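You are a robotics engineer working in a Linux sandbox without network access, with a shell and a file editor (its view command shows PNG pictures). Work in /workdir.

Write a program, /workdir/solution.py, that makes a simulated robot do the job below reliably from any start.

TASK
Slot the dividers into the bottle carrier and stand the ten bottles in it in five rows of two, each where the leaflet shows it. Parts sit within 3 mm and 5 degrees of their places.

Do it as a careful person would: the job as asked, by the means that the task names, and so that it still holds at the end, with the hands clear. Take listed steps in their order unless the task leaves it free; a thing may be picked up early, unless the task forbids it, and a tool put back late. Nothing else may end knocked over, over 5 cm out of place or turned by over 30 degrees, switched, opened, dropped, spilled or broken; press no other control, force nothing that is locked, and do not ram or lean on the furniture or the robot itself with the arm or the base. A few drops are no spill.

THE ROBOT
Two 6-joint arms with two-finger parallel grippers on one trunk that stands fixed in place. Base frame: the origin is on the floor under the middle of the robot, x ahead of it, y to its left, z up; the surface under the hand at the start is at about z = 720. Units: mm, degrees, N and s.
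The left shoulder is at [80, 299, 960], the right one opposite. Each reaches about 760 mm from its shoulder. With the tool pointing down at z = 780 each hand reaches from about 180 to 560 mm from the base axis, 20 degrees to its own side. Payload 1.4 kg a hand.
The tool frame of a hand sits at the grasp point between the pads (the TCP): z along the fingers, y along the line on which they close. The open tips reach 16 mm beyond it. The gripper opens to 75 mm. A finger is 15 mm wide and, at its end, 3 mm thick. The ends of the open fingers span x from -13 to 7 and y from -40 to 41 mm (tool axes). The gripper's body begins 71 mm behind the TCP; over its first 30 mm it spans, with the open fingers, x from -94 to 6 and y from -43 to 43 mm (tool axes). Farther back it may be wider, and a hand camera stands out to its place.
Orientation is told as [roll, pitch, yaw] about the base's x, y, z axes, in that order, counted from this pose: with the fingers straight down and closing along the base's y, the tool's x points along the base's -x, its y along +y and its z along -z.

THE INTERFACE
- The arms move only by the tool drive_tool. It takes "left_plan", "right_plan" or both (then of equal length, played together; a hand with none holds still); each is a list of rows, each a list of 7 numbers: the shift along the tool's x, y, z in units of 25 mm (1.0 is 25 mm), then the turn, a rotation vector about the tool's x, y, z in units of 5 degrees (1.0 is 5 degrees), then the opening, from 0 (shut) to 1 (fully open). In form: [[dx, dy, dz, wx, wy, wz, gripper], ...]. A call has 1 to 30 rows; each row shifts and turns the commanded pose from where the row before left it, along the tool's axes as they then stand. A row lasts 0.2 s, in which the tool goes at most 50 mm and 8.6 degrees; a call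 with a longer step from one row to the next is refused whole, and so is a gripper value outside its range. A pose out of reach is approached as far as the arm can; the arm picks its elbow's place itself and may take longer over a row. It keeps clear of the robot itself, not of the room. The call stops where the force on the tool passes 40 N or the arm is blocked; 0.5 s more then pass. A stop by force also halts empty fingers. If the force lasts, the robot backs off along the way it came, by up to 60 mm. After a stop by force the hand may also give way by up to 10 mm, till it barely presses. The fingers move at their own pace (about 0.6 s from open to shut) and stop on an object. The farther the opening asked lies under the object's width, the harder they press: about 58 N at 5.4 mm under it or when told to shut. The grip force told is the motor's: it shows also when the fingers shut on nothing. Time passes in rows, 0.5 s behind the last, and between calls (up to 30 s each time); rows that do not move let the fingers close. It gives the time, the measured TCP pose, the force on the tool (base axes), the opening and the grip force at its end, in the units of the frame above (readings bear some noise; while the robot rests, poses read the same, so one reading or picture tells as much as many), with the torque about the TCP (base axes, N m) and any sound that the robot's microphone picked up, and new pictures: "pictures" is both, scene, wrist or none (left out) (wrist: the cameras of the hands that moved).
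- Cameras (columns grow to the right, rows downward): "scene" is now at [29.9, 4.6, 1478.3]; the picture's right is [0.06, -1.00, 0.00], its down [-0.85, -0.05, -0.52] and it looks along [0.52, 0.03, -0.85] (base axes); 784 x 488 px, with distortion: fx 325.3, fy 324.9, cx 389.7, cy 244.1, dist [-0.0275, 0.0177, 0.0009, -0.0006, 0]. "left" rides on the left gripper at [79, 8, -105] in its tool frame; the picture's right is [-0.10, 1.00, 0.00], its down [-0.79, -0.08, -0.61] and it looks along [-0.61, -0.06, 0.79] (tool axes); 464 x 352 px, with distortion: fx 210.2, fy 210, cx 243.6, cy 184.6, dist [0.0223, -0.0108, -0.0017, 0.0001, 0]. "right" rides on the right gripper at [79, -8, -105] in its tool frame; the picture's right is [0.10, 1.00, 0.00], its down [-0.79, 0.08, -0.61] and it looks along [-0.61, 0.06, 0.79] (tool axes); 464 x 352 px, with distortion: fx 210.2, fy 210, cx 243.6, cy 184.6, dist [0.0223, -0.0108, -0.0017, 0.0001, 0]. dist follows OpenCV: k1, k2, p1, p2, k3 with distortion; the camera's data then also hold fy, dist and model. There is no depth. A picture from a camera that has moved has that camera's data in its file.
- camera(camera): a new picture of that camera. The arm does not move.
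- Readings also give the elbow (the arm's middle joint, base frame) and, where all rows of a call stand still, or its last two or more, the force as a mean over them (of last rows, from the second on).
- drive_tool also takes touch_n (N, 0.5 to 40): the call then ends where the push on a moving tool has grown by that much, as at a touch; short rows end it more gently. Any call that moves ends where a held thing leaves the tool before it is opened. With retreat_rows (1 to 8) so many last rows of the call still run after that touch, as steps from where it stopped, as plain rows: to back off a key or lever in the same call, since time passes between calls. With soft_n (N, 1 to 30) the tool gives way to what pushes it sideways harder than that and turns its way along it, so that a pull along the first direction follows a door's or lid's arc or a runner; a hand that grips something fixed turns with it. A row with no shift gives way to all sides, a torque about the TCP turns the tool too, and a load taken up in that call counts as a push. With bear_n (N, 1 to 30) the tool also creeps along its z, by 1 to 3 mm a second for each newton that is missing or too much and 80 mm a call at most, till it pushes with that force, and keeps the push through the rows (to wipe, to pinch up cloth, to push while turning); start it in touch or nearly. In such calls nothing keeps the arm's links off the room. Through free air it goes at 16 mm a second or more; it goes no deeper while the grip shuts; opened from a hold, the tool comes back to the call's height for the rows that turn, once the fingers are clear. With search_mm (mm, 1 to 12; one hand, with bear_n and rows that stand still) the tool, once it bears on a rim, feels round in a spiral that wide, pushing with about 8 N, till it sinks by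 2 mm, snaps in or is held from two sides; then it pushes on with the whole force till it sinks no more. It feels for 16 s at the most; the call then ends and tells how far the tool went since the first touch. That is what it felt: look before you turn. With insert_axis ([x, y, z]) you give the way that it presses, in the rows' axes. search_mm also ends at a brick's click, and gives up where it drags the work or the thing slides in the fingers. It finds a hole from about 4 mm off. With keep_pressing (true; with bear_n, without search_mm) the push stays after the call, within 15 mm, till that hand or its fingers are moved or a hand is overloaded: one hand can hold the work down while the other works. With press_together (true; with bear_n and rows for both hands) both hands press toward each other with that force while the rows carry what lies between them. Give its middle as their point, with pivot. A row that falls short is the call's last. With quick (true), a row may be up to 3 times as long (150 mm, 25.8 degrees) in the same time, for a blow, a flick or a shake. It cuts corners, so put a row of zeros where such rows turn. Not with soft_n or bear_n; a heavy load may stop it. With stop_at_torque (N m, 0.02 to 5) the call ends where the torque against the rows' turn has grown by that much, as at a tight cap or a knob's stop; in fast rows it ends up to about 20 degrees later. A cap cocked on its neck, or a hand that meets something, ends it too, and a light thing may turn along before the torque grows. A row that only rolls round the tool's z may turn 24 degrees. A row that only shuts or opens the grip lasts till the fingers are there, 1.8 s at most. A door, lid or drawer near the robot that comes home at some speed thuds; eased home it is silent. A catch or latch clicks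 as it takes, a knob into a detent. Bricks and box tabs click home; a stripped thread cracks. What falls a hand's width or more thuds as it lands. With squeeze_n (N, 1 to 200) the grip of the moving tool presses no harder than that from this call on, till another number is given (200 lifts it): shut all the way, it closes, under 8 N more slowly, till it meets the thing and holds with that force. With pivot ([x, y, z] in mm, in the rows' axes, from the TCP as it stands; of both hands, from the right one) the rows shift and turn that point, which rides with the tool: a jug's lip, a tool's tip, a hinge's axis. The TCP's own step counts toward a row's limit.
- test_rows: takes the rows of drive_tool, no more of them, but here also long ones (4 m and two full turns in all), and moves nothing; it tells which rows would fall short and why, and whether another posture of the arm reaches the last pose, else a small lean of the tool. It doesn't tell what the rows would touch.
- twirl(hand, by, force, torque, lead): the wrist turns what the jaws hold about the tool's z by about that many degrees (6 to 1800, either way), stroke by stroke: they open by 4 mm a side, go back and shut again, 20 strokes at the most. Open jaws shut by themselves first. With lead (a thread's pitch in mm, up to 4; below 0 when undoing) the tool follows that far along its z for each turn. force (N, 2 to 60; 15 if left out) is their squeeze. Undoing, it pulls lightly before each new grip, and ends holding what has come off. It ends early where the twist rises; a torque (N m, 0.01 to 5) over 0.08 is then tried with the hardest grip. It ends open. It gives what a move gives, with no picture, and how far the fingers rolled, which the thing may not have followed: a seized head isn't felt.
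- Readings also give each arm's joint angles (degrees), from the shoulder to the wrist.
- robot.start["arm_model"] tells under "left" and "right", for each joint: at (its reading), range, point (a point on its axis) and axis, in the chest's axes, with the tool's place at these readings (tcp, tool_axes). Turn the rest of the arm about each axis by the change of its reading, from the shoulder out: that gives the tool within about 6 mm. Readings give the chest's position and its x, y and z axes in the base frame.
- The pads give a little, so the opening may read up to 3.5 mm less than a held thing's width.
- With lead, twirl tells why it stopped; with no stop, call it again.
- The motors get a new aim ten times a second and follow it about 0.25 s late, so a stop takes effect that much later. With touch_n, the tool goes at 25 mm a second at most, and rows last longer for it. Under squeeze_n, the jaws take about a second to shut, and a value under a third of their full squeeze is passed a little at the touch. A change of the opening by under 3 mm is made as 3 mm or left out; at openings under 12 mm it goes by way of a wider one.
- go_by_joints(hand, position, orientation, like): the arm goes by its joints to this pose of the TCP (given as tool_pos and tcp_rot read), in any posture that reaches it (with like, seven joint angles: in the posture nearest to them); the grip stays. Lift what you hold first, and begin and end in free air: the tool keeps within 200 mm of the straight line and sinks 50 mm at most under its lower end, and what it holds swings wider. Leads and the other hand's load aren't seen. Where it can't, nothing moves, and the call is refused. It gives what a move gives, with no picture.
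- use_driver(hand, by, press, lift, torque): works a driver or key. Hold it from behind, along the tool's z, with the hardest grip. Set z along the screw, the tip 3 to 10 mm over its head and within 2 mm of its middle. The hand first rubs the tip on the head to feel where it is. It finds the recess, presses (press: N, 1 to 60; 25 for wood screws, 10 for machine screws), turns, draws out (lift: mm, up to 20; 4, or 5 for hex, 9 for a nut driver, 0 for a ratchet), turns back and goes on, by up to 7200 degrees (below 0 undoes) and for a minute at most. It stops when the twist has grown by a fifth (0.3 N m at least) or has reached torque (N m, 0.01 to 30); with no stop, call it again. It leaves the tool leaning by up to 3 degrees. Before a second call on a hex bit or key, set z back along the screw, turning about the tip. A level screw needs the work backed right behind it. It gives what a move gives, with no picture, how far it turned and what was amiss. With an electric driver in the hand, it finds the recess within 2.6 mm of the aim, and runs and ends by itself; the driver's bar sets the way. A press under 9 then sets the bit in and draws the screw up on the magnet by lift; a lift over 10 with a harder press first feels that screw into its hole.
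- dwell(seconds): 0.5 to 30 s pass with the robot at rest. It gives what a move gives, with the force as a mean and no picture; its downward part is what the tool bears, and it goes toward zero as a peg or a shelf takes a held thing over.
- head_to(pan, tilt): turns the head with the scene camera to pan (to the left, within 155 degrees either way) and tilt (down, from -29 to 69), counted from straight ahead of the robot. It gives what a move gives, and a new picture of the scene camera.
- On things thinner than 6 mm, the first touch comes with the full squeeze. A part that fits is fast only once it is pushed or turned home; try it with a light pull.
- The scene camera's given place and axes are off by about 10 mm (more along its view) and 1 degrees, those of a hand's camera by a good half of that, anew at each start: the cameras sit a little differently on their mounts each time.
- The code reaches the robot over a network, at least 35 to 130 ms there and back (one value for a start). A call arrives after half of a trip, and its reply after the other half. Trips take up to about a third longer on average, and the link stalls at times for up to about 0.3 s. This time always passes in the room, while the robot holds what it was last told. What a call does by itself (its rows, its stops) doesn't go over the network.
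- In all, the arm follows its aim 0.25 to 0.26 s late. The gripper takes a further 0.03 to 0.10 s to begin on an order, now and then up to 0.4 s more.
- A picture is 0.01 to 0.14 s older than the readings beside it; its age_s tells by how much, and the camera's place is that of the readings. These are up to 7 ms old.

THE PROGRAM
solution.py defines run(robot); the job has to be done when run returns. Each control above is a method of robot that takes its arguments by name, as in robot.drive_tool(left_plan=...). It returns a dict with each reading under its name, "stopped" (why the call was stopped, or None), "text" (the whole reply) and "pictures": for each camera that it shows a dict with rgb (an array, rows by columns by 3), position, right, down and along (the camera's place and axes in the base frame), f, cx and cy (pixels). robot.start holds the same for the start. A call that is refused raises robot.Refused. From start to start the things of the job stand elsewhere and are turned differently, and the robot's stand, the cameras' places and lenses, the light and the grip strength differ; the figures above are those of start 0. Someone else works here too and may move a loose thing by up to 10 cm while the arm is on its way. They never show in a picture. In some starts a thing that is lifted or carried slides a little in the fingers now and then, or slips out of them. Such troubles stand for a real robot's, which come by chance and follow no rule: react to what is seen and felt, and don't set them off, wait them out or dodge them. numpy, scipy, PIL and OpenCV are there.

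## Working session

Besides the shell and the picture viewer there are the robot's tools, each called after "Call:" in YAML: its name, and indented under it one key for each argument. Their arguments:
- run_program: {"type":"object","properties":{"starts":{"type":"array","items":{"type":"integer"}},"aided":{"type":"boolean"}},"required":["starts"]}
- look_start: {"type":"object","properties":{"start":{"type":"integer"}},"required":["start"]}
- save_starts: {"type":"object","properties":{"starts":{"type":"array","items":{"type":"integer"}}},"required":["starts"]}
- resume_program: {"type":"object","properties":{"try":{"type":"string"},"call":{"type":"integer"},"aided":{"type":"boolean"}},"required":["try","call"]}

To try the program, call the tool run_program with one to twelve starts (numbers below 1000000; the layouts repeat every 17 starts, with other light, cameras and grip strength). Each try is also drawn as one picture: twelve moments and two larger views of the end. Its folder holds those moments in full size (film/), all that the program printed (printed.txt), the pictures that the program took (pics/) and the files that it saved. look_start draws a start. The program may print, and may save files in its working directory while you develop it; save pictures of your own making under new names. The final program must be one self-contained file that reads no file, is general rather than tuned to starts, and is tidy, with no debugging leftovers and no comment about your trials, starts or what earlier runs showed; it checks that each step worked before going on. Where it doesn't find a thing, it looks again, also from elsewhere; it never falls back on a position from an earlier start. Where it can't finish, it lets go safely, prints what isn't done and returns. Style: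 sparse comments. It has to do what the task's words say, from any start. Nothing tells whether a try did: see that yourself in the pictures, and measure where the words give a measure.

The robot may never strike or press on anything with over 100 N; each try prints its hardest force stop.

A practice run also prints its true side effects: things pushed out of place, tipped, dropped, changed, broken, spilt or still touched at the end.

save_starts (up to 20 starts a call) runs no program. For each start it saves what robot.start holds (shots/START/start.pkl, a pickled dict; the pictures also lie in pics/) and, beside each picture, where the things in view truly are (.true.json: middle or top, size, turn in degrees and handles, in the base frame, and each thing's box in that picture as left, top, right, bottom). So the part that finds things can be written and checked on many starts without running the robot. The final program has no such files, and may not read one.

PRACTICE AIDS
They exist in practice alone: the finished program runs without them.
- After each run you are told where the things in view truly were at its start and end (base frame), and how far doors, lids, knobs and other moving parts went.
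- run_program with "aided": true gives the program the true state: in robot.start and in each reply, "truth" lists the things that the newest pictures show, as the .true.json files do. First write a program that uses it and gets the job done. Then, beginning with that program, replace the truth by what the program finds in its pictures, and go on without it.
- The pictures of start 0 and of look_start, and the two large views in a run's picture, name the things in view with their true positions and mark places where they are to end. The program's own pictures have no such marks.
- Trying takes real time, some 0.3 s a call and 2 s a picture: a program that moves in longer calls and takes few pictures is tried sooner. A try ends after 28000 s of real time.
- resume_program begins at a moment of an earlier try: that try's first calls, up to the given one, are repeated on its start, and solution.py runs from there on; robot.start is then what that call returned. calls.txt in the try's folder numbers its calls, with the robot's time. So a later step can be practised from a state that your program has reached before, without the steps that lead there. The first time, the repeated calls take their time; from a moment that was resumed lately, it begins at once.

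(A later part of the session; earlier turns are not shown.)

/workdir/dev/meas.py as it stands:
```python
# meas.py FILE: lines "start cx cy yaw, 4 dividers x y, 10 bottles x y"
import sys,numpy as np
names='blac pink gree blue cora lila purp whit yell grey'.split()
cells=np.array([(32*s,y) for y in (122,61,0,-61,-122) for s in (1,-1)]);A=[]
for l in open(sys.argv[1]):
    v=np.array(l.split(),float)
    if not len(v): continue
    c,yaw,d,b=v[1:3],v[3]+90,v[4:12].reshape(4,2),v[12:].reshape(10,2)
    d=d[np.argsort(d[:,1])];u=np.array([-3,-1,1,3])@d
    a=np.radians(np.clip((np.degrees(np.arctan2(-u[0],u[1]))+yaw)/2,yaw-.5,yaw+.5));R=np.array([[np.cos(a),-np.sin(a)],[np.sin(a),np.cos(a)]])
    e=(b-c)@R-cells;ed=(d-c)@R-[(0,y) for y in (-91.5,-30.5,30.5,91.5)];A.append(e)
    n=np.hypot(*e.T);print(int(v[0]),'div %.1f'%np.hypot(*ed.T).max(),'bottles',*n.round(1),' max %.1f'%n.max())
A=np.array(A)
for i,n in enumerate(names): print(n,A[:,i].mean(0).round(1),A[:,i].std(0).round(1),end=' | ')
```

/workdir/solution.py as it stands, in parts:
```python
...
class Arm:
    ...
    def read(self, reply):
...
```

View /workdir/v/a_102.png

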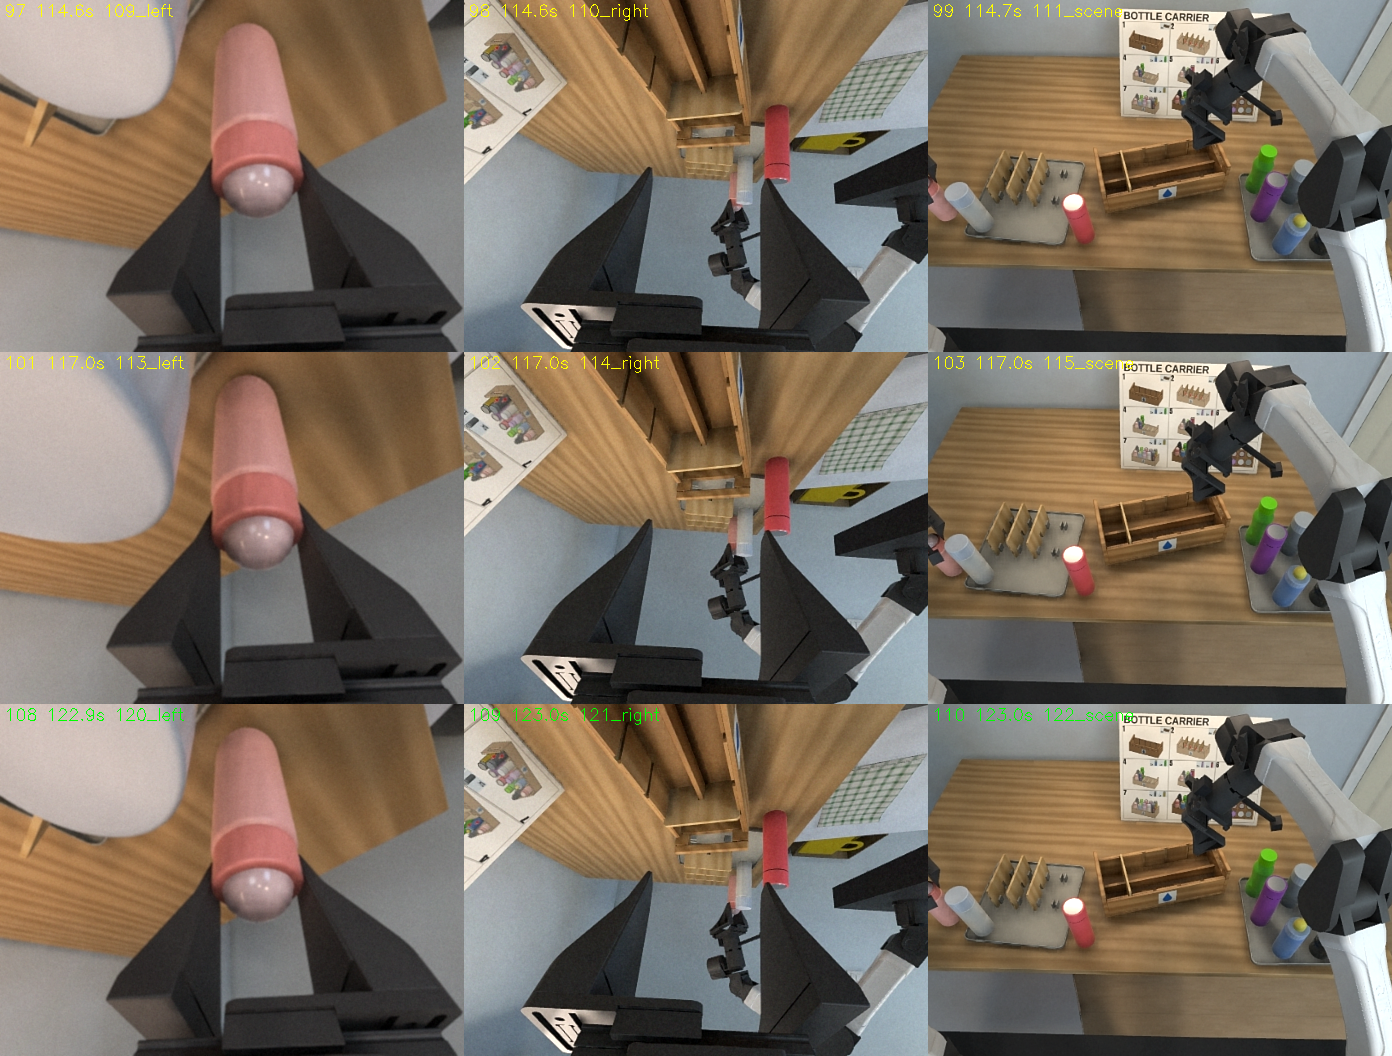

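View /workdir/v/a_103.png

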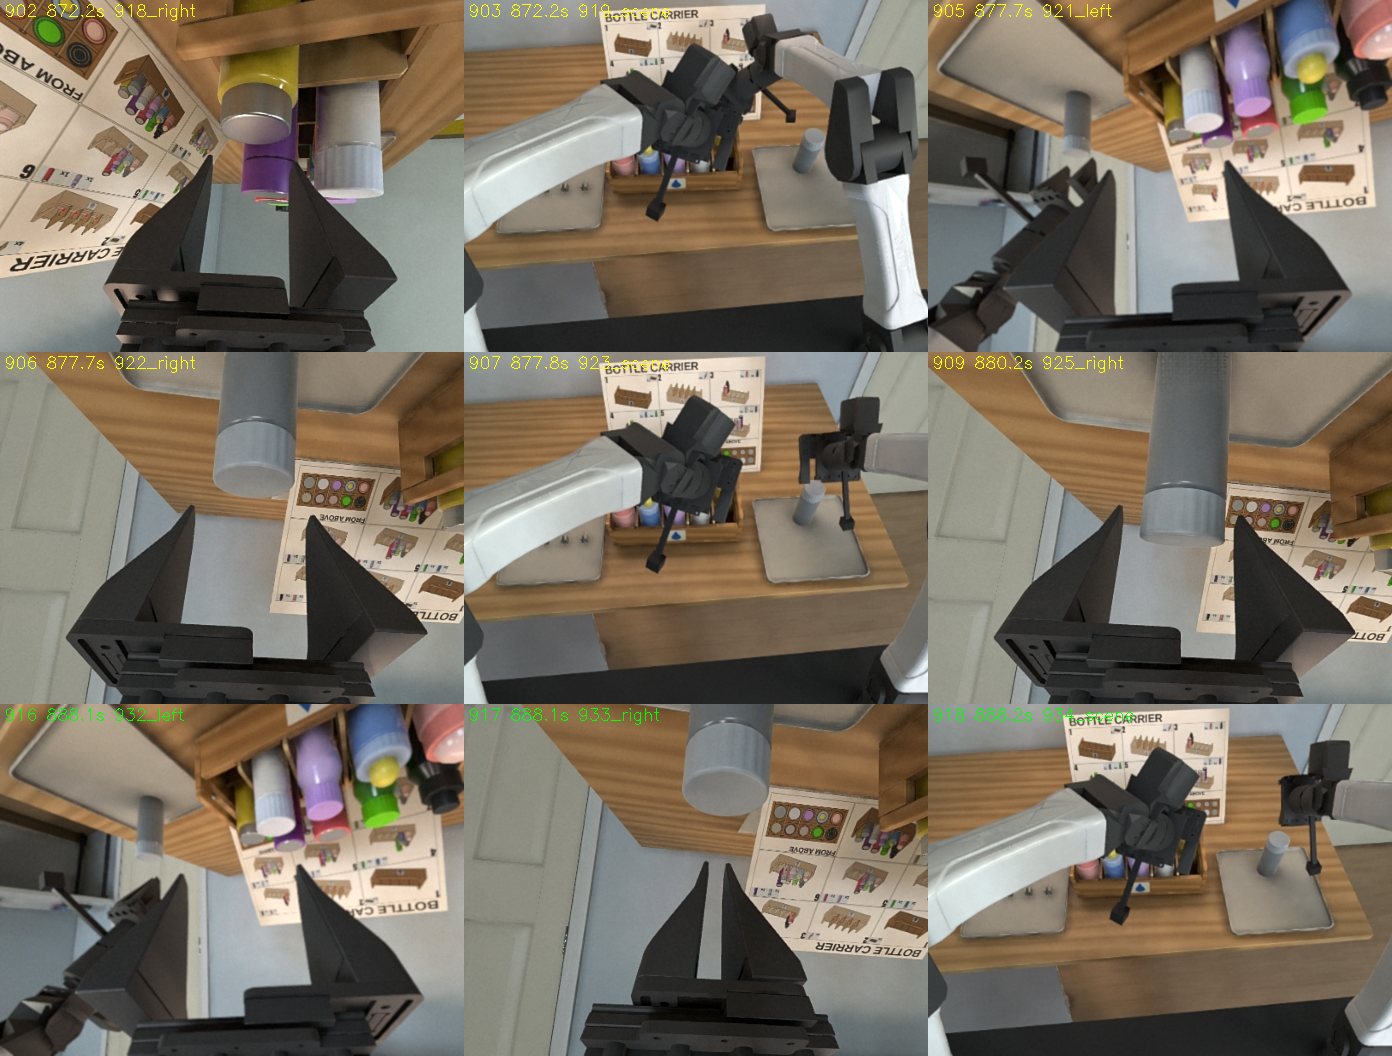

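View /workdir/v/a_104.png

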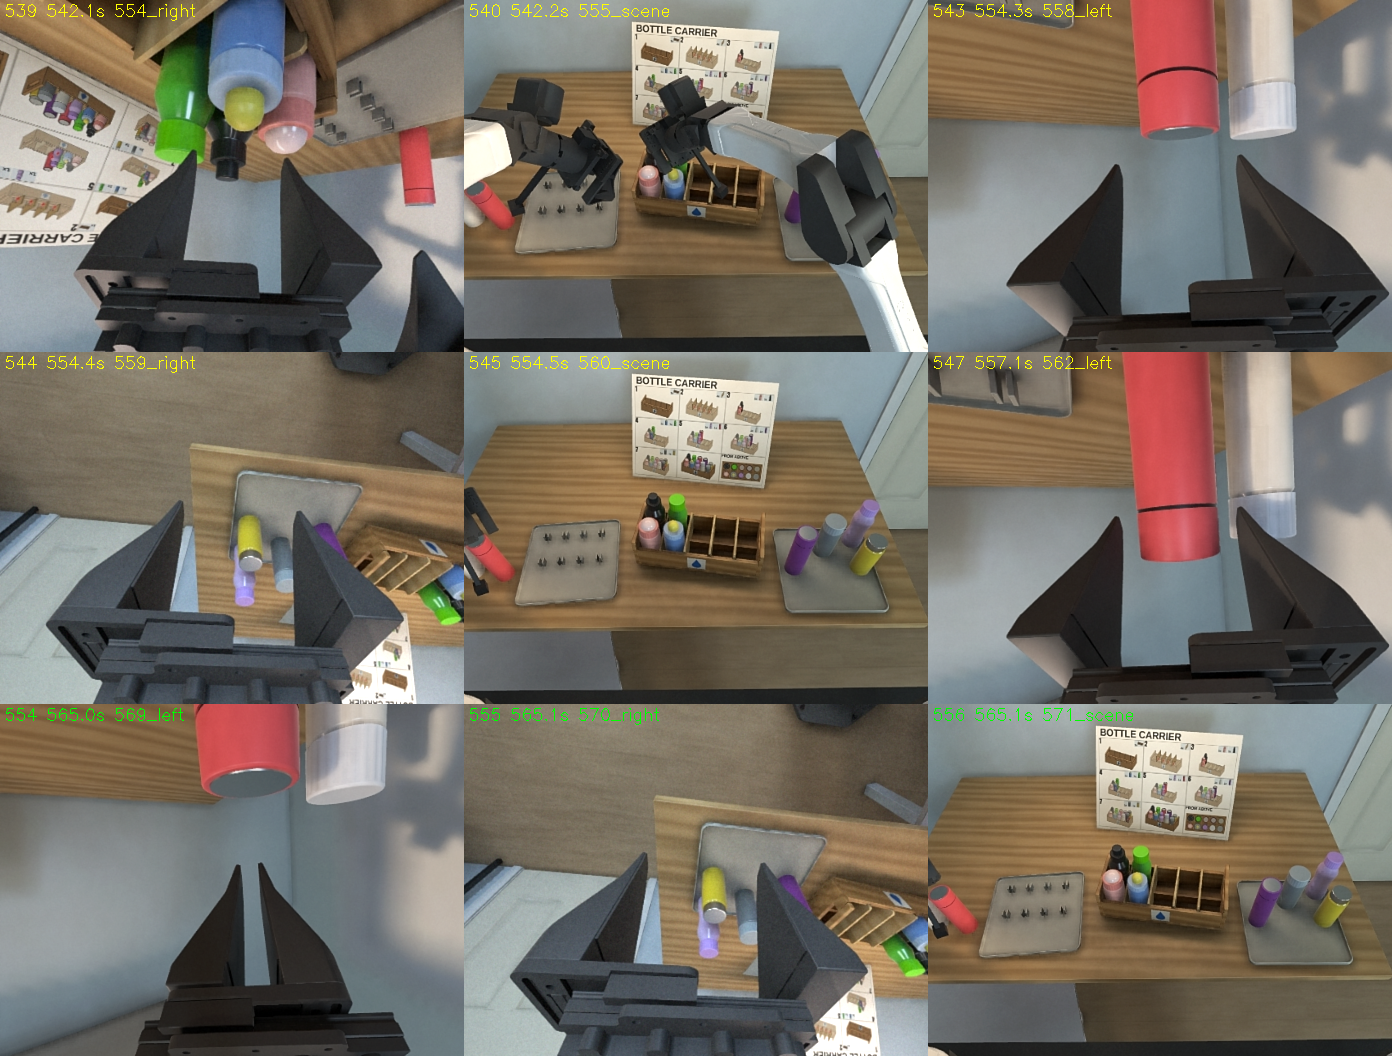

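View /workdir/v/a_110.png

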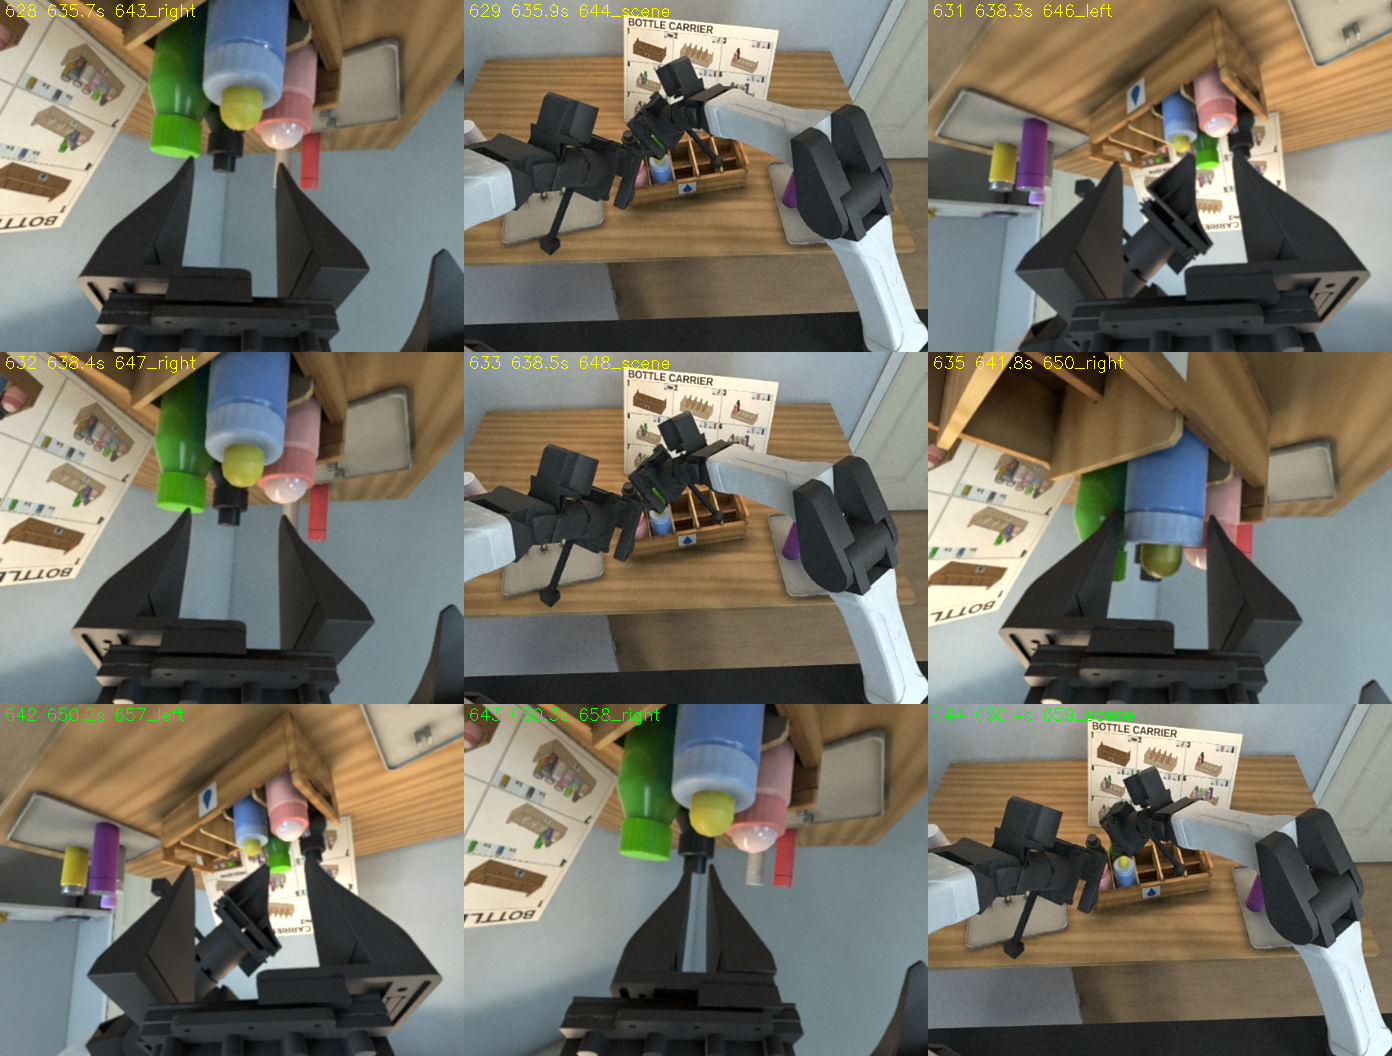

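```bash
cd /workdir; python - <<'E'
import ast,re,collections
src=open('solution.py').read();t=ast.parse(src)
loads=collections.Counter()
for n in ast.walk(t):
    if isinstance(n,ast.Name) and isinstance(n.ctx,ast.Load): loads[n.id]+=1
    if isinstance(n,ast.Attribute) and isinstance(n.ctx,ast.Load): loads[n.attr]+=1
for n in ast.walk(t):
    if isinstance(n,(ast.FunctionDef,ast.ClassDef)) and not loads[n.name]: print('unused def',n.name)
    if isinstance(n,ast.alias) and not loads[n.asname or n.name]: print('unused import',n.name)
    if isinstance(n,ast.Attribute) and isinstance(n.ctx,ast.Store) and not loads[n.attr]: print('unused attr',n.attr)
    if isinstance(n,ast.Name) and isinstance(n.ctx,ast.Store) and not loads[n.id] and n.id!='_': print('unused name',n.id)
    if isinstance(n,ast.FunctionDef):
        L={m.id for m in ast.walk(n) if isinstance(m,ast.Name) and isinstance(m.ctx,ast.Load)}
        S={m.id for m in ast.walk(n) if isinstance(m,ast.Name) and isinstance(m.ctx,ast.Store)}|{a.arg for a in n.args.args}
        if S-L-{'_','self'}: print('unused local',n.name,S-L-{'_','self'})
print('longest line',max(map(len,src.splitlines())))
E
grep -n "#" solution.py; grep -n "print(\|open(\|sleep\|truth" solution.py
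```

```text
unused def run
longest line 130
23:# ---------------------------------------------------------------- geometry
114:# ---------------------------------------------------------------- shapes
116:# Outlines of the left hand's shut fingers as its camera sees them: finger, start, end.
285:# A bottle: profile as (radius, height), seams as (radius, height, brighter side), how low to grip, weight, colour.
310:# The leaflet's steps: the bottles of each pair of cells, at the back and at the labelled wall.
316:# ---------------------------------------------------------------- seeing
757:# ---------------------------------------------------------------- arms
938:# ---------------------------------------------------------------- moving
1123:# ---------------------------------------------------------------- keeping track
1319:# ---------------------------------------------------------------- planning
1323:SLIDE = 20  # a divider may be let go this far above its seat
1472:# ---------------------------------------------------------------- handling
1491:                # A bottle that leans between the pads rights itself about its middle.
1706:# ---------------------------------------------------------------- the job
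1892:                print("Not done: the %s is not in its place." % step.name)
1902:        print("The work broke off: %r" % error)
```

Call:
run_program:
  starts: [111,112,113,114,115,116,117,118,119,120]

```text
start 111: the program ran to its end; ended at 922 s after 824 calls; force stops 0; side effects: none; picture: runs/033_start111/film.png
truly, at the start (base frame, mm): bottle carrier middle [534.0, 15.0, 771.0], turned -87.0 degrees; divider middle [544.0, 408.0, 760.0], turned -96.0 degrees; divider middle [539.0, 359.0, 760.0], turned -96.0 degrees; divider middle [534.0, 309.0, 760.0], turned -96.0 degrees; divider middle [529.0, 259.0, 760.0], turned -96.0 degrees; small black sports bottle middle [399.0, -360.0, 801.0], turned 0.0 degrees; small pink bottle middle [414.0, 347.0, 792.0], turned 31.0 degrees; small green bottle middle [571.0, -229.0, 798.0], turned 74.0 degrees; small blue bottle middle [399.0, -270.0, 793.0], turned 111.0 degrees; coral pocket flask middle [405.0, 261.0, 800.0], turned 142.0 degrees; small lilac bottle middle [571.0, -401.0, 798.0], turned -175.0 degrees; purple pocket flask middle [485.0, -229.0, 800.0], turned -138.0 degrees; small white bottle middle [423.0, 432.0, 799.0], turned -107.0 degrees; small yellow bottle middle [485.0, -401.0, 785.0], turned -64.0 degrees; small grey bottle middle [540.0, -315.0, 787.0], turned -27.0 degrees; small bottle tray middle [485.0, -315.0, 726.0], turned -90.0 degrees
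truly, at the end (base frame, mm): bottle carrier middle [534.0, 15.0, 771.0], turned -87.0 degrees; divider middle [540.0, -77.0, 766.0], turned -87.0 degrees; divider middle [535.0, -16.0, 766.0], turned -87.0 degrees; divider middle [533.0, 46.0, 766.0], turned -87.0 degrees; divider middle [529.0, 106.0, 766.0], turned -87.0 degrees; small black sports bottle middle [560.0, 138.0, 808.0], turned -7.0 degrees; small pink bottle middle [496.0, 135.0, 798.0], turned -44.0 degrees; small green bottle middle [563.0, 78.0, 804.0], turned 148.0 degrees; small blue bottle middle [499.0, 76.0, 799.0], turned 155.0 degrees; coral pocket flask middle [567.0, 17.0, 806.0], turned 178.0 degrees; small lilac bottle middle [502.0, 13.0, 804.0], turned -130.0 degrees; purple pocket flask middle [569.0, -45.0, 806.0], turned -73.0 degrees; small white bottle middle [507.0, -46.0, 805.0], turned -132.0 degrees; small yellow bottle middle [572.0, -106.0, 791.0], turned 11.0 degrees; small grey bottle middle [509.0, -108.0, 793.0], turned 33.0 degrees; divider tray middle [502.0, 337.0, 732.0], turned -96.0 degrees

start 112: the program ran to its end; ended at 806 s after 758 calls; force stops 0; side effects: none; picture: runs/033_start112/film.png
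truly, at the start (base frame, mm): bottle carrier middle [575.0, 13.0, 771.0], turned -94.0 degrees; divider middle [540.0, 421.0, 760.0], turned -85.0 degrees; divider middle [545.0, 371.0, 760.0], turned -85.0 degrees; divider middle [550.0, 322.0, 760.0], turned -85.0 degrees; divider middle [554.0, 272.0, 760.0], turned -85.0 degrees; small black sports bottle middle [391.0, -349.0, 801.0], turned -4.0 degrees; small pink bottle middle [425.0, 335.0, 792.0], turned 42.0 degrees; small green bottle middle [572.0, -231.0, 798.0], turned 70.0 degrees; small blue bottle middle [397.0, -259.0, 793.0], turned 107.0 degrees; coral pocket flask middle [433.0, 249.0, 800.0], turned 153.0 degrees; small lilac bottle middle [559.0, -402.0, 798.0], turned -179.0 degrees; purple pocket flask middle [486.0, -225.0, 800.0], turned -142.0 degrees; small white bottle middle [417.0, 421.0, 799.0], turned -96.0 degrees; small yellow bottle middle [474.0, -396.0, 785.0], turned -68.0 degrees; small grey bottle middle [535.0, -314.0, 787.0], turned -31.0 degrees; small bottle tray middle [480.0, -310.0, 726.0], turned -94.0 degrees
truly, at the end (base frame, mm): bottle carrier middle [575.0, 13.0, 771.0], turned -94.0 degrees; divider middle [568.0, -78.0, 766.0], turned -94.0 degrees; divider middle [573.0, -18.0, 766.0], turned -94.0 degrees; divider middle [577.0, 43.0, 766.0], turned -94.0 degrees; divider middle [581.0, 104.0, 766.0], turned -94.0 degrees; small black sports bottle middle [614.0, 134.0, 808.0], turned -28.0 degrees; small pink bottle middle [551.0, 137.0, 798.0], turned -31.0 degrees; small green bottle middle [611.0, 73.0, 804.0], turned 137.0 degrees; small blue bottle middle [547.0, 75.0, 799.0], turned 174.0 degrees; coral pocket flask middle [606.0, 11.0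, 806.0], turned 179.0 degrees; small lilac bottle middle [541.0, 14.0, 804.0], turned -132.0 degrees; purple pocket flask middle [602.0, -51.0, 806.0], turned -85.0 degrees; small white bottle middle [540.0, -44.0, 805.0], turned -79.0 degrees; small yellow bottle middle [598.0, -110.0, 791.0], turned -2.0 degrees; small grey bottle middle [534.0, -107.0, 793.0], turned 15.0 degrees; small bottle tray middle [480.0, -310.0, 726.0], turned -94.0 degrees

start 113: the program ran to its end; ended at 960 s after 857 calls; force stops 0; side effects: none; picture: runs/033_start113/film.png
truly, at the start (base frame, mm): bottle carrier middle [562.0, -18.0, 771.0], turned -111.0 degrees; divider middle [521.0, 438.0, 760.0], turned -80.0 degrees; divider middle [530.0, 388.0, 760.0], turned -80.0 degrees; divider middle [539.0, 339.0, 760.0], turned -80.0 degrees; divider middle [547.0, 290.0, 760.0], turned -80.0 degrees; small black sports bottle middle [392.0, -395.0, 801.0], turned 1.0 degrees; small pink bottle middle [413.0, 342.0, 792.0], turned 47.0 degrees; small green bottle middle [562.0, -262.0, 798.0], turned 75.0 degrees; small blue bottle middle [390.0, -305.0, 793.0], turned 112.0 degrees; coral pocket flask middle [428.0, 258.0, 800.0], turned 158.0 degrees; small lilac bottle middle [564.0, -434.0, 798.0], turned -174.0 degrees; purple pocket flask middle [476.0, -263.0, 800.0], turned -137.0 degrees; small white bottle middle [398.0, 427.0, 799.0], turned -91.0 degrees; small yellow bottle middle [478.0, -435.0, 785.0], turned -63.0 degrees; small grey bottle middle [532.0, -348.0, 787.0], turned -26.0 degrees; small bottle tray middle [477.0, -349.0, 726.0], turned -89.0 degrees
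truly, at the end (base frame, mm): bottle carrier middle [562.0, -18.0, 771.0], turned -111.0 degrees; divider middle [530.0, -104.0, 766.0], turned -111.0 degrees; divider middle [552.0, -47.0, 766.0], turned -111.0 degrees; divider middle [573.0, 11.0, 766.0], turned -111.0 degrees; divider middle [595.0, 67.0, 766.0], turned -111.0 degrees; small black sports bottle middle [635.0, 85.0, 808.0], turned -12.0 degrees; small pink bottle middle [574.0, 107.0, 798.0], turned -105.0 degrees; small green bottle middle [612.0, 27.0, 804.0], turned 123.0 degrees; small blue bottle middle [553.0, 50.0, 799.0], turned 141.0 degrees; coral pocket flask middle [590.0, -29.0, 806.0], turned 156.0 degrees; small lilac bottle middle [531.0, -7.0, 804.0], turned -135.0 degrees; purple pocket flask middle [570.0, -87.0, 806.0], turned -87.0 degrees; small white bottle middle [511.0, -63.0, 805.0], turned -110.0 degrees; small yellow bottle middle [548.0, -143.0, 791.0], turned 18.0 degrees; small grey bottle middle [488.0, -122.0, 793.0], turned 13.0 degrees; small bottle tray middle [477.0, -349.0, 726.0], turned -89.0 degrees

start 114: the program ran to its end; ended at 873 s after 769 calls; force stops 0; side effects: none; picture: runs/033_start114/film.png
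truly, at the start (base frame, mm): bottle carrier middle [555.0, -12.0, 771.0], turned -92.0 degrees; divider middle [510.0, 379.0, 760.0], turned -89.0 degrees; divider middle [511.0, 329.0, 760.0], turned -89.0 degrees; divider middle [512.0, 279.0, 760.0], turned -89.0 degrees; divider middle [513.0, 229.0, 760.0], turned -89.0 degrees; small black sports bottle middle [396.0, -374.0, 801.0], turned -2.0 degrees; small pink bottle middle [388.0, 302.0, 792.0], turned 38.0 degrees; small green bottle middle [572.0, -248.0, 798.0], turned 72.0 degrees; small blue bottle middle [399.0, -284.0, 793.0], turned 109.0 degrees; coral pocket flask middle [390.0, 216.0, 800.0], turned 149.0 degrees; small lilac bottle middle [567.0, -420.0, 798.0], turned -177.0 degrees; purple pocket flask middle [486.0, -245.0, 800.0], turned -140.0 degrees; small white bottle middle [387.0, 388.0, 799.0], turned -100.0 degrees; small yellow bottle middle [481.0, -417.0, 785.0], turned -66.0 degrees; small grey bottle middle [539.0, -333.0, 787.0], turned -29.0 degrees; small bottle tray middle [484.0, -331.0, 726.0], turned -92.0 degrees
truly, at the end (base frame, mm): bottle carrier middle [555.0, -12.0, 771.0], turned -92.0 degrees; divider middle [552.0, -104.0, 766.0], turned -92.0 degrees; divider middle [554.0, -42.0, 766.0], turned -92.0 degrees; divider middle [556.0, 18.0, 766.0], turned -92.0 degrees; divider middle [558.0, 79.0, 766.0], turned -92.0 degrees; small black sports bottle middle [591.0, 110.0, 808.0], turned -13.0 degrees; small pink bottle middle [526.0, 111.0, 798.0], turned 98.0 degrees; small green bottle middle [588.0, 48.0, 804.0], turned 131.0 degrees; small blue bottle middle [524.0, 48.0, 799.0], turned 159.0 degrees; coral pocket flask middle [586.0, -13.0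, 806.0], turned 138.0 degrees; small lilac bottle middle [523.0, -11.0, 804.0], turned -128.0 degrees; purple pocket flask middle [585.0, -74.0, 806.0], turned -79.0 degrees; small white bottle middle [521.0, -71.0, 805.0], turned -71.0 degrees; small yellow bottle middle [583.0, -136.0, 791.0], turned 6.0 degrees; small grey bottle middle [520.0, -133.0, 793.0], turned 21.0 degrees; divider tray middle [476.0, 304.0, 732.0], turned -89.0 degrees

start 115: the program ran to its end; ended at 912 s after 908 calls; force stops 0; side effects: none; picture: runs/033_start115/film.png
truly, at the start (base frame, mm): bottle carrier middle [528.0, 3.0, 771.0], turned -99.0 degrees; divider middle [571.0, 417.0, 760.0], turned -91.0 degrees; divider middle [570.0, 367.0, 760.0], turned -91.0 degrees; divider middle [569.0, 318.0, 760.0], turned -91.0 degrees; divider middle [568.0, 268.0, 760.0], turned -91.0 degrees; small black sports bottle middle [392.0, -358.0, 801.0], turned -1.0 degrees; small pink bottle middle [447.0, 345.0, 792.0], turned 36.0 degrees; small green bottle middle [566.0, -230.0, 798.0], turned 73.0 degrees; small blue bottle middle [393.0, -268.0, 793.0], turned 110.0 degrees; coral pocket flask middle [445.0, 259.0, 800.0], turned 147.0 degrees; small lilac bottle middle [563.0, -402.0, 798.0], turned -176.0 degrees; purple pocket flask middle [480.0, -228.0, 800.0], turned -139.0 degrees; small white bottle middle [449.0, 431.0, 799.0], turned -102.0 degrees; small yellow bottle middle [477.0, -400.0, 785.0], turned -65.0 degrees; small grey bottle middle [533.0, -315.0, 787.0], turned -28.0 degrees; small bottle tray middle [478.0, -314.0, 726.0], turned -91.0 degrees
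truly, at the end (base frame, mm): bottle carrier middle [528.0, 3.0, 771.0], turned -99.0 degrees; divider middle [514.0, -88.0, 766.0], turned -99.0 degrees; divider middle [524.0, -27.0, 766.0], turned -99.0 degrees; divider middle [532.0, 33.0, 766.0], turned -99.0 degrees; divider middle [542.0, 93.0, 766.0], turned -99.0 degrees; small black sports bottle middle [579.0, 119.0, 808.0], turned -22.0 degrees; small pink bottle middle [514.0, 128.0, 798.0], turned -51.0 degrees; small green bottle middle [569.0, 58.0, 804.0], turned 134.0 degrees; small blue bottle middle [506.0, 68.0, 799.0], turned -178.0 degrees; coral pocket flask middle [559.0, -2.0, 806.0], turned 114.0 degrees; small lilac bottle middle [495.0, 8.0, 804.0], turned -134.0 degrees; purple pocket flask middle [550.0, -63.0, 806.0], turned -84.0 degrees; small white bottle middle [487.0, -51.0, 805.0], turned -122.0 degrees; small yellow bottle middle [540.0, -123.0, 791.0], turned 16.0 degrees; small grey bottle middle [476.0, -113.0, 793.0], turned 14.0 degrees; small bottle tray middle [479.0, -314.0, 726.0], turned -91.0 degrees

start 116: the program ran to its end; ended at 813 s after 763 calls; force stops 0; side effects: none; picture: runs/033_start116/film.png
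truly, at the start (base frame, mm): bottle carrier middle [533.0, -4.0, 771.0], turned -92.0 degrees; divider middle [560.0, 393.0, 760.0], turned -100.0 degrees; divider middle [550.0, 344.0, 760.0], turned -100.0 degrees; divider middle [541.0, 295.0, 760.0], turned -100.0 degrees; divider middle [532.0, 246.0, 760.0], turned -100.0 degrees; small black sports bottle middle [387.0, -364.0, 801.0], turned 0.0 degrees; small pink bottle middle [425.0, 342.0, 792.0], turned 27.0 degrees; small green bottle middle [559.0, -233.0, 798.0], turned 74.0 degrees; small blue bottle middle [387.0, -274.0, 793.0], turned 111.0 degrees; coral pocket flask middle [409.0, 257.0, 800.0], turned 138.0 degrees; small lilac bottle middle [559.0, -405.0, 798.0], turned -175.0 degrees; purple pocket flask middle [473.0, -233.0, 800.0], turned -138.0 degrees; small white bottle middle [441.0, 426.0, 799.0], turned -111.0 degrees; small yellow bottle middle [473.0, -405.0, 785.0], turned -64.0 degrees; small grey bottle middle [528.0, -319.0, 787.0], turned -27.0 degrees; small bottle tray middle [473.0, -319.0, 726.0], turned -90.0 degrees
truly, at the end (base frame, mm): bottle carrier middle [533.0, -4.0, 771.0], turned -92.0 degrees; divider middle [531.0, -95.0, 766.0], turned -92.0 degrees; divider middle [533.0, -35.0, 766.0], turned -92.0 degrees; divider middle [535.0, 26.0, 766.0], turned -92.0 degrees; divider middle [536.0, 87.0, 766.0], turned -92.0 degrees; small black sports bottle middle [570.0, 117.0, 808.0], turned 7.0 degrees; small pink bottle middle [506.0, 119.0, 798.0], turned -47.0 degrees; small green bottle middle [566.0, 55.0, 804.0], turned 139.0 degrees; small blue bottle middle [503.0, 59.0, 799.0], turned 172.0 degrees; coral pocket flask middle [565.0, -4.0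, 806.0], turned 109.0 degrees; small lilac bottle middle [501.0, -3.0, 804.0], turned -128.0 degrees; purple pocket flask middle [563.0, -66.0, 806.0], turned -81.0 degrees; small white bottle middle [500.0, -63.0, 805.0], turned -125.0 degrees; small yellow bottle middle [562.0, -128.0, 791.0], turned 34.0 degrees; small grey bottle middle [496.0, -125.0, 793.0], turned 19.0 degrees; small bottle tray middle [473.0, -319.0, 726.0], turned -90.0 degrees

start 117: the program ran to its end; ended at 884 s after 811 calls; force stops 0; side effects: none; picture: runs/033_start117/film.png
truly, at the start (base frame, mm): bottle carrier middle [526.0, -1.0, 771.0], turned -91.0 degrees; divider middle [554.0, 393.0, 760.0], turned -97.0 degrees; divider middle [547.0, 344.0, 760.0], turned -97.0 degrees; divider middle [541.0, 294.0, 760.0], turned -97.0 degrees; divider middle [534.0, 245.0, 760.0], turned -97.0 degrees; small black sports bottle middle [390.0, -360.0, 801.0], turned -2.0 degrees; small pink bottle middle [422.0, 335.0, 792.0], turned 30.0 degrees; small green bottle middle [566.0, -236.0, 798.0], turned 72.0 degrees; small blue bottle middle [393.0, -270.0, 793.0], turned 109.0 degrees; coral pocket flask middle [411.0, 250.0, 800.0], turned 141.0 degrees; small lilac bottle middle [560.0, -408.0, 798.0], turned -177.0 degrees; purple pocket flask middle [480.0, -233.0, 800.0], turned -140.0 degrees; small white bottle middle [433.0, 420.0, 799.0], turned -108.0 degrees; small yellow bottle middle [474.0, -405.0, 785.0], turned -66.0 degrees; small grey bottle middle [532.0, -321.0, 787.0], turned -29.0 degrees; small bottle tray middle [477.0, -319.0, 726.0], turned -92.0 degrees
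truly, at the end (base frame, mm): bottle carrier middle [526.0, -1.0, 771.0], turned -91.0 degrees; divider middle [524.0, -93.0, 766.0], turned -91.0 degrees; divider middle [526.0, -32.0, 766.0], turned -91.0 degrees; divider middle [526.0, 29.0, 766.0], turned -91.0 degrees; divider middle [526.0, 90.0, 766.0], turned -91.0 degrees; small black sports bottle middle [558.0, 120.0, 808.0], turned 22.0 degrees; small pink bottle middle [495.0, 121.0, 798.0], turned -47.0 degrees; small green bottle middle [559.0, 59.0, 804.0], turned 141.0 degrees; small blue bottle middle [493.0, 59.0, 799.0], turned 159.0 degrees; coral pocket flask middle [557.0, -2.0, 806.0], turned 91.0 degrees; small lilac bottle middle [494.0, -1.0, 804.0], turned -129.0 degrees; purple pocket flask middle [557.0, -62.0, 806.0], turned -76.0 degrees; small white bottle middle [493.0, -61.0, 805.0], turned -126.0 degrees; small yellow bottle middle [556.0, -124.0, 791.0], turned 4.0 degrees; small grey bottle middle [491.0, -124.0, 793.0], turned 20.0 degrees; small bottle tray middle [477.0, -319.0, 726.0], turned -92.0 degrees

start 118: the program ran to its end; ended at 929 s after 906 calls; force stops 1, the hardest at 40 N; side effects: none; picture: runs/033_start118/film.png
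truly, at the start (base frame, mm): bottle carrier middle [548.0, -6.0, 771.0], turned -97.0 degrees; divider middle [551.0, 398.0, 760.0], turned -84.0 degrees; divider middle [556.0, 348.0, 760.0], turned -84.0 degrees; divider middle [561.0, 299.0, 760.0], turned -84.0 degrees; divider middle [566.0, 249.0, 760.0], turned -84.0 degrees; small black sports bottle middle [399.0, -367.0, 801.0], turned 1.0 degrees; small pink bottle middle [436.0, 311.0, 792.0], turned 43.0 degrees; small green bottle middle [568.0, -232.0, 798.0], turned 75.0 degrees; small blue bottle middle [397.0, -277.0, 793.0], turned 112.0 degrees; coral pocket flask middle [445.0, 225.0, 800.0], turned 154.0 degrees; small lilac bottle middle [572.0, -404.0, 798.0], turned -174.0 degrees; purple pocket flask middle [482.0, -234.0, 800.0], turned -137.0 degrees; small white bottle middle [427.0, 397.0, 799.0], turned -95.0 degrees; small yellow bottle middle [486.0, -406.0, 785.0], turned -63.0 degrees; small grey bottle middle [539.0, -319.0, 787.0], turned -26.0 degrees; small bottle tray middle [484.0, -320.0, 726.0], turned -89.0 degrees
truly, at the end (base frame, mm): bottle carrier middle [547.0, -6.0, 771.0], turned -97.0 degrees; divider middle [537.0, -98.0, 766.0], turned -97.0 degrees; divider middle [544.0, -37.0, 766.0], turned -97.0 degrees; divider middle [551.0, 23.0, 766.0], turned -97.0 degrees; divider middle [558.0, 85.0, 766.0], turned -97.0 degrees; small black sports bottle middle [595.0, 112.0, 808.0], turned -18.0 degrees; small pink bottle middle [529.0, 118.0, 798.0], turned -15.0 degrees; small green bottle middle [586.0, 50.0, 804.0], turned 137.0 degrees; small blue bottle middle [524.0, 58.0, 799.0], turned 155.0 degrees; coral pocket flask middle [579.0, -9.0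, 806.0], turned 176.0 degrees; small lilac bottle middle [516.0, -3.0, 804.0], turned -137.0 degrees; purple pocket flask middle [572.0, -70.0, 806.0], turned -83.0 degrees; small white bottle middle [509.0, -63.0, 805.0], turned -83.0 degrees; small yellow bottle middle [564.0, -132.0, 791.0], turned 28.0 degrees; small grey bottle middle [501.0, -125.0, 793.0], turned 17.0 degrees; small bottle tray middle [484.0, -320.0, 726.0], turned -89.0 degrees

start 119: the program ran to its end; ended at 1312 s after 1324 calls; force stops 0; side effects: none; picture: runs/033_start119/film.png
truly, at the start (base frame, mm): bottle carrier middle [580.0, 10.0, 771.0], turned -75.0 degrees; divider middle [554.0, 425.0, 760.0], turned -94.0 degrees; divider middle [550.0, 375.0, 760.0], turned -94.0 degrees; divider middle [547.0, 325.0, 760.0], turned -94.0 degrees; divider middle [543.0, 275.0, 760.0], turned -94.0 degrees; small black sports bottle middle [391.0, -375.0, 801.0], turned 1.0 degrees; small pink bottle middle [426.0, 359.0, 792.0], turned 33.0 degrees; small green bottle middle [561.0, -241.0, 798.0], turned 75.0 degrees; small blue bottle middle [390.0, -285.0, 793.0], turned 112.0 degrees; coral pocket flask middle [419.0, 273.0, 800.0], turned 144.0 degrees; small lilac bottle middle [564.0, -413.0, 798.0], turned -174.0 degrees; purple pocket flask middle [475.0, -242.0, 800.0], turned -137.0 degrees; small white bottle middle [432.0, 445.0, 799.0], turned -105.0 degrees; small yellow bottle middle [478.0, -414.0, 785.0], turned -63.0 degrees; small grey bottle middle [532.0, -328.0, 787.0], turned -26.0 degrees; small bottle tray middle [477.0, -328.0, 726.0], turned -89.0 degrees
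truly, at the end (base frame, mm): bottle carrier middle [636.0, 6.0, 771.0], turned -81.0 degrees; divider middle [641.0, -23.0, 766.0], turned -81.0 degrees; divider middle [651.0, -84.0, 766.0], turned -81.0 degrees; divider middle [631.0, 36.0, 766.0], turned -81.0 degrees; divider middle [622.0, 97.0, 766.0], turned -81.0 degrees; small black sports bottle middle [647.0, 132.0, 807.0], turned 73.0 degrees; small pink bottle middle [584.0, 122.0, 798.0], turned -31.0 degrees; small green bottle middle [658.0, 72.0, 804.0], turned 95.0 degrees; small blue bottle middle [595.0, 61.0, 799.0], turned -148.0 degrees; coral pocket flask middle [667.0, 12.0, 806.0], turned 84.0 degrees; small lilac bottle middle [604.0, 1.0, 804.0], turned -84.0 degrees; purple pocket flask middle [677.0, -48.0, 806.0], turned -127.0 degrees; small white bottle middle [614.0, -58.0, 805.0], turned -117.0 degrees; small yellow bottle middle [686.0, -109.0, 791.0], turned 27.0 degrees; small grey bottle middle [625.0, -118.0, 793.0], turned 34.0 degrees; small bottle tray middle [477.0, -328.0, 726.0], turned -89.0 degrees

start 120: the program ran to its end; ended at 945 s after 878 calls; force stops 0; side effects: none; picture: runs/033_start120/film.png
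truly, at the start (base frame, mm): bottle carrier middle [559.0, -4.0, 771.0], turned -92.0 degrees; divider middle [565.0, 381.0, 760.0], turned -91.0 degrees; divider middle [564.0, 331.0, 760.0], turned -91.0 degrees; divider middle [562.0, 281.0, 760.0], turned -91.0 degrees; divider middle [561.0, 231.0, 760.0], turned -91.0 degrees; small black sports bottle middle [394.0, -378.0, 801.0], turned -1.0 degrees; small pink bottle middle [440.0, 309.0, 792.0], turned 36.0 degrees; small green bottle middle [568.0, -250.0, 798.0], turned 73.0 degrees; small blue bottle middle [395.0, -288.0, 793.0], turned 110.0 degrees; coral pocket flask middle [438.0, 223.0, 800.0], turned 147.0 degrees; small lilac bottle middle [565.0, -422.0, 798.0], turned -176.0 degrees; purple pocket flask middle [482.0, -248.0, 800.0], turned -139.0 degrees; small white bottle middle [442.0, 395.0, 799.0], turned -102.0 degrees; small yellow bottle middle [479.0, -420.0, 785.0], turned -65.0 degrees; small grey bottle middle [536.0, -335.0, 787.0], turned -28.0 degrees; small bottle tray middle [481.0, -334.0, 726.0], turned -91.0 degrees
truly, at the end (base frame, mm): bottle carrier middle [559.0, -4.0, 771.0], turned -92.0 degrees; divider middle [556.0, -96.0, 766.0], turned -93.0 degrees; divider middle [558.0, -34.0, 766.0], turned -92.0 degrees; divider middle [561.0, 27.0, 766.0], turned -92.0 degrees; divider middle [564.0, 87.0, 766.0], turned -92.0 degrees; small black sports bottle middle [597.0, 117.0, 808.0], turned -32.0 degrees; small pink bottle middle [533.0, 118.0, 798.0], turned -5.0 degrees; small green bottle middle [594.0, 55.0, 804.0], turned 142.0 degrees; small blue bottle middle [529.0, 58.0, 799.0], turned 137.0 degrees; coral pocket flask middle [591.0, -5.0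, 806.0], turned 175.0 degrees; small lilac bottle middle [528.0, -2.0, 804.0], turned -127.0 degrees; purple pocket flask middle [588.0, -67.0, 806.0], turned -80.0 degrees; small white bottle middle [525.0, -62.0, 805.0], turned -94.0 degrees; small yellow bottle middle [585.0, -128.0, 791.0], turned 16.0 degrees; small grey bottle middle [522.0, -125.0, 793.0], turned 21.0 degrees; small bottle tray middle [481.0, -334.0, 726.0], turned -91.0 degrees
```

```bash
cd /workdir/dev; cat > m033.txt <<E
111 534 15 -87 540 -77 535 -16 533 46 529 106 560 138 496 135 563 78 499 76 567 17 502 13 569 -45 507 -46 572 -106 509 -108
112 575 13 -94 568 -78 573 -18 577 43 581 104 614 134 551 137 611 73 547 75 606 11 541 14 602 -51 540 -44 598 -110 534 -107
113 562 -18 -111 530 -104 552 -47 573 11 595 67 635 85 574 107 612 27 553 50 590 -29 531 -7 570 -87 511 -63 548 -143 488 -122
114 555 -12 -92 552 -104 554 -42 556 18 558 79 591 110 526 111 588 48 524 48 586 -13 523 -11 585 -74 521 -71 583 -136 520 -133
115 528 3 -99 514 -88 524 -27 532 33 542 93 579 119 514 128 569 58 506 68 559 -2 495 8 550 -63 487 -51 540 -123 476 -113
116 533 -4 -92 531 -95 533 -35 535 26 536 87 570 117 506 119 566 55 503 59 565 -4 501 -3 563 -66 500 -63 562 -128 496 -125
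117 526 -1 -91 524 -93 526 -32 526 29 526 90 558 120 495 121 559 59 493 59 557 -2 494 -1 557 -62 493 -61 556 -124 491 -124
118 547 -6 -97 537 -98 544 -37 551 23 558 85 595 112 529 118 586 50 524 58 579 -9 516 -3 572 -70 509 -63 564 -132 501 -125
119 636 6 -81 641 -23 651 -84 631 36 622 97 647 132 584 122 658 72 595 61 667 12 604 1 677 -48 614 -58 686 -109 625 -118
120 559 -4 -92 556 -96 558 -34 561 27 564 87 597 117 533 118 594 55 529 58 591 -5 528 -2 588 -67 525 -62 585 -128 522 -125
E
python meas.py m033.txt; echo; cd ..; cat runs/033_*/printed.txt; grep -H go_by runs/033_*/calls.txt | awk -F: '{split($2,a," "); if (a[1]>2) print}'
```

```text
111 div 1.2 bottles 0.9 0.6 0.5 1.9 1.1 0.3 0.9 2.3 1.1 0.6  max 2.3
112 div 0.6 bottles 2.1 0.6 1.4 1.2 1.0 2.4 1.1 2.0 1.0 0.8  max 2.4
113 div 1.0 bottles 0.5 1.6 1.7 0.9 1.9 1.2 0.6 0.9 0.6 1.5  max 1.9
114 div 0.6 bottles 1.2 1.1 1.1 2.3 1.0 0.1 0.1 0.9 1.0 1.1  max 2.3
115 div 0.7 bottles 0.7 1.2 0.4 0.3 0.6 1.4 0.8 1.4 1.0 1.7  max 1.7
116 div 1.1 bottles 1.2 1.1 1.3 1.0 1.0 0.0 0.1 1.3 1.4 1.2  max 1.4
117 div 1.3 bottles 1.8 0.8 0.6 2.3 1.1 0.4 0.5 0.6 0.7 2.0  max 2.3
118 div 1.4 bottles 1.9 1.1 0.8 1.6 0.8 1.1 0.5 1.0 1.1 1.6  max 1.9
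119 div 1.1 bottles 1.4 1.3 0.7 0.3 1.1 0.4 1.2 1.3 0.9 2.0  max 2.0
120 div 1.4 bottles 1.3 1.6 0.9 0.5 0.3 1.2 1.0 1.7 1.4 0.4  max 1.7
blac [0.  0.4] [1.2 0.6] | pink [-0.3 -0.3] [0.9 0.6] | gree [-0.2 -0.2] [0.6 0.8] | blue [-0.2 -0.3] [0.9 1.1] | cora [-0.5  0.2] [0.8 0.5] | lila [-0.3 -0.3] [0.9 0.6] | purp [-0.1 -0.2] [0.3 0.7] | whit [0.5 1.1] [0.6 0.5] | yell [-0.4 -0.4] [0.5 0.7] | grey [-0.1 -0.5] [1.  0.9] | 
runs/033_start115/calls.txt:799 802.7 s go_by_joints
runs/033_start117/calls.txt:462 513.8 s go_by_joints
runs/033_start118/calls.txt:382 410.8 s go_by_joints
```

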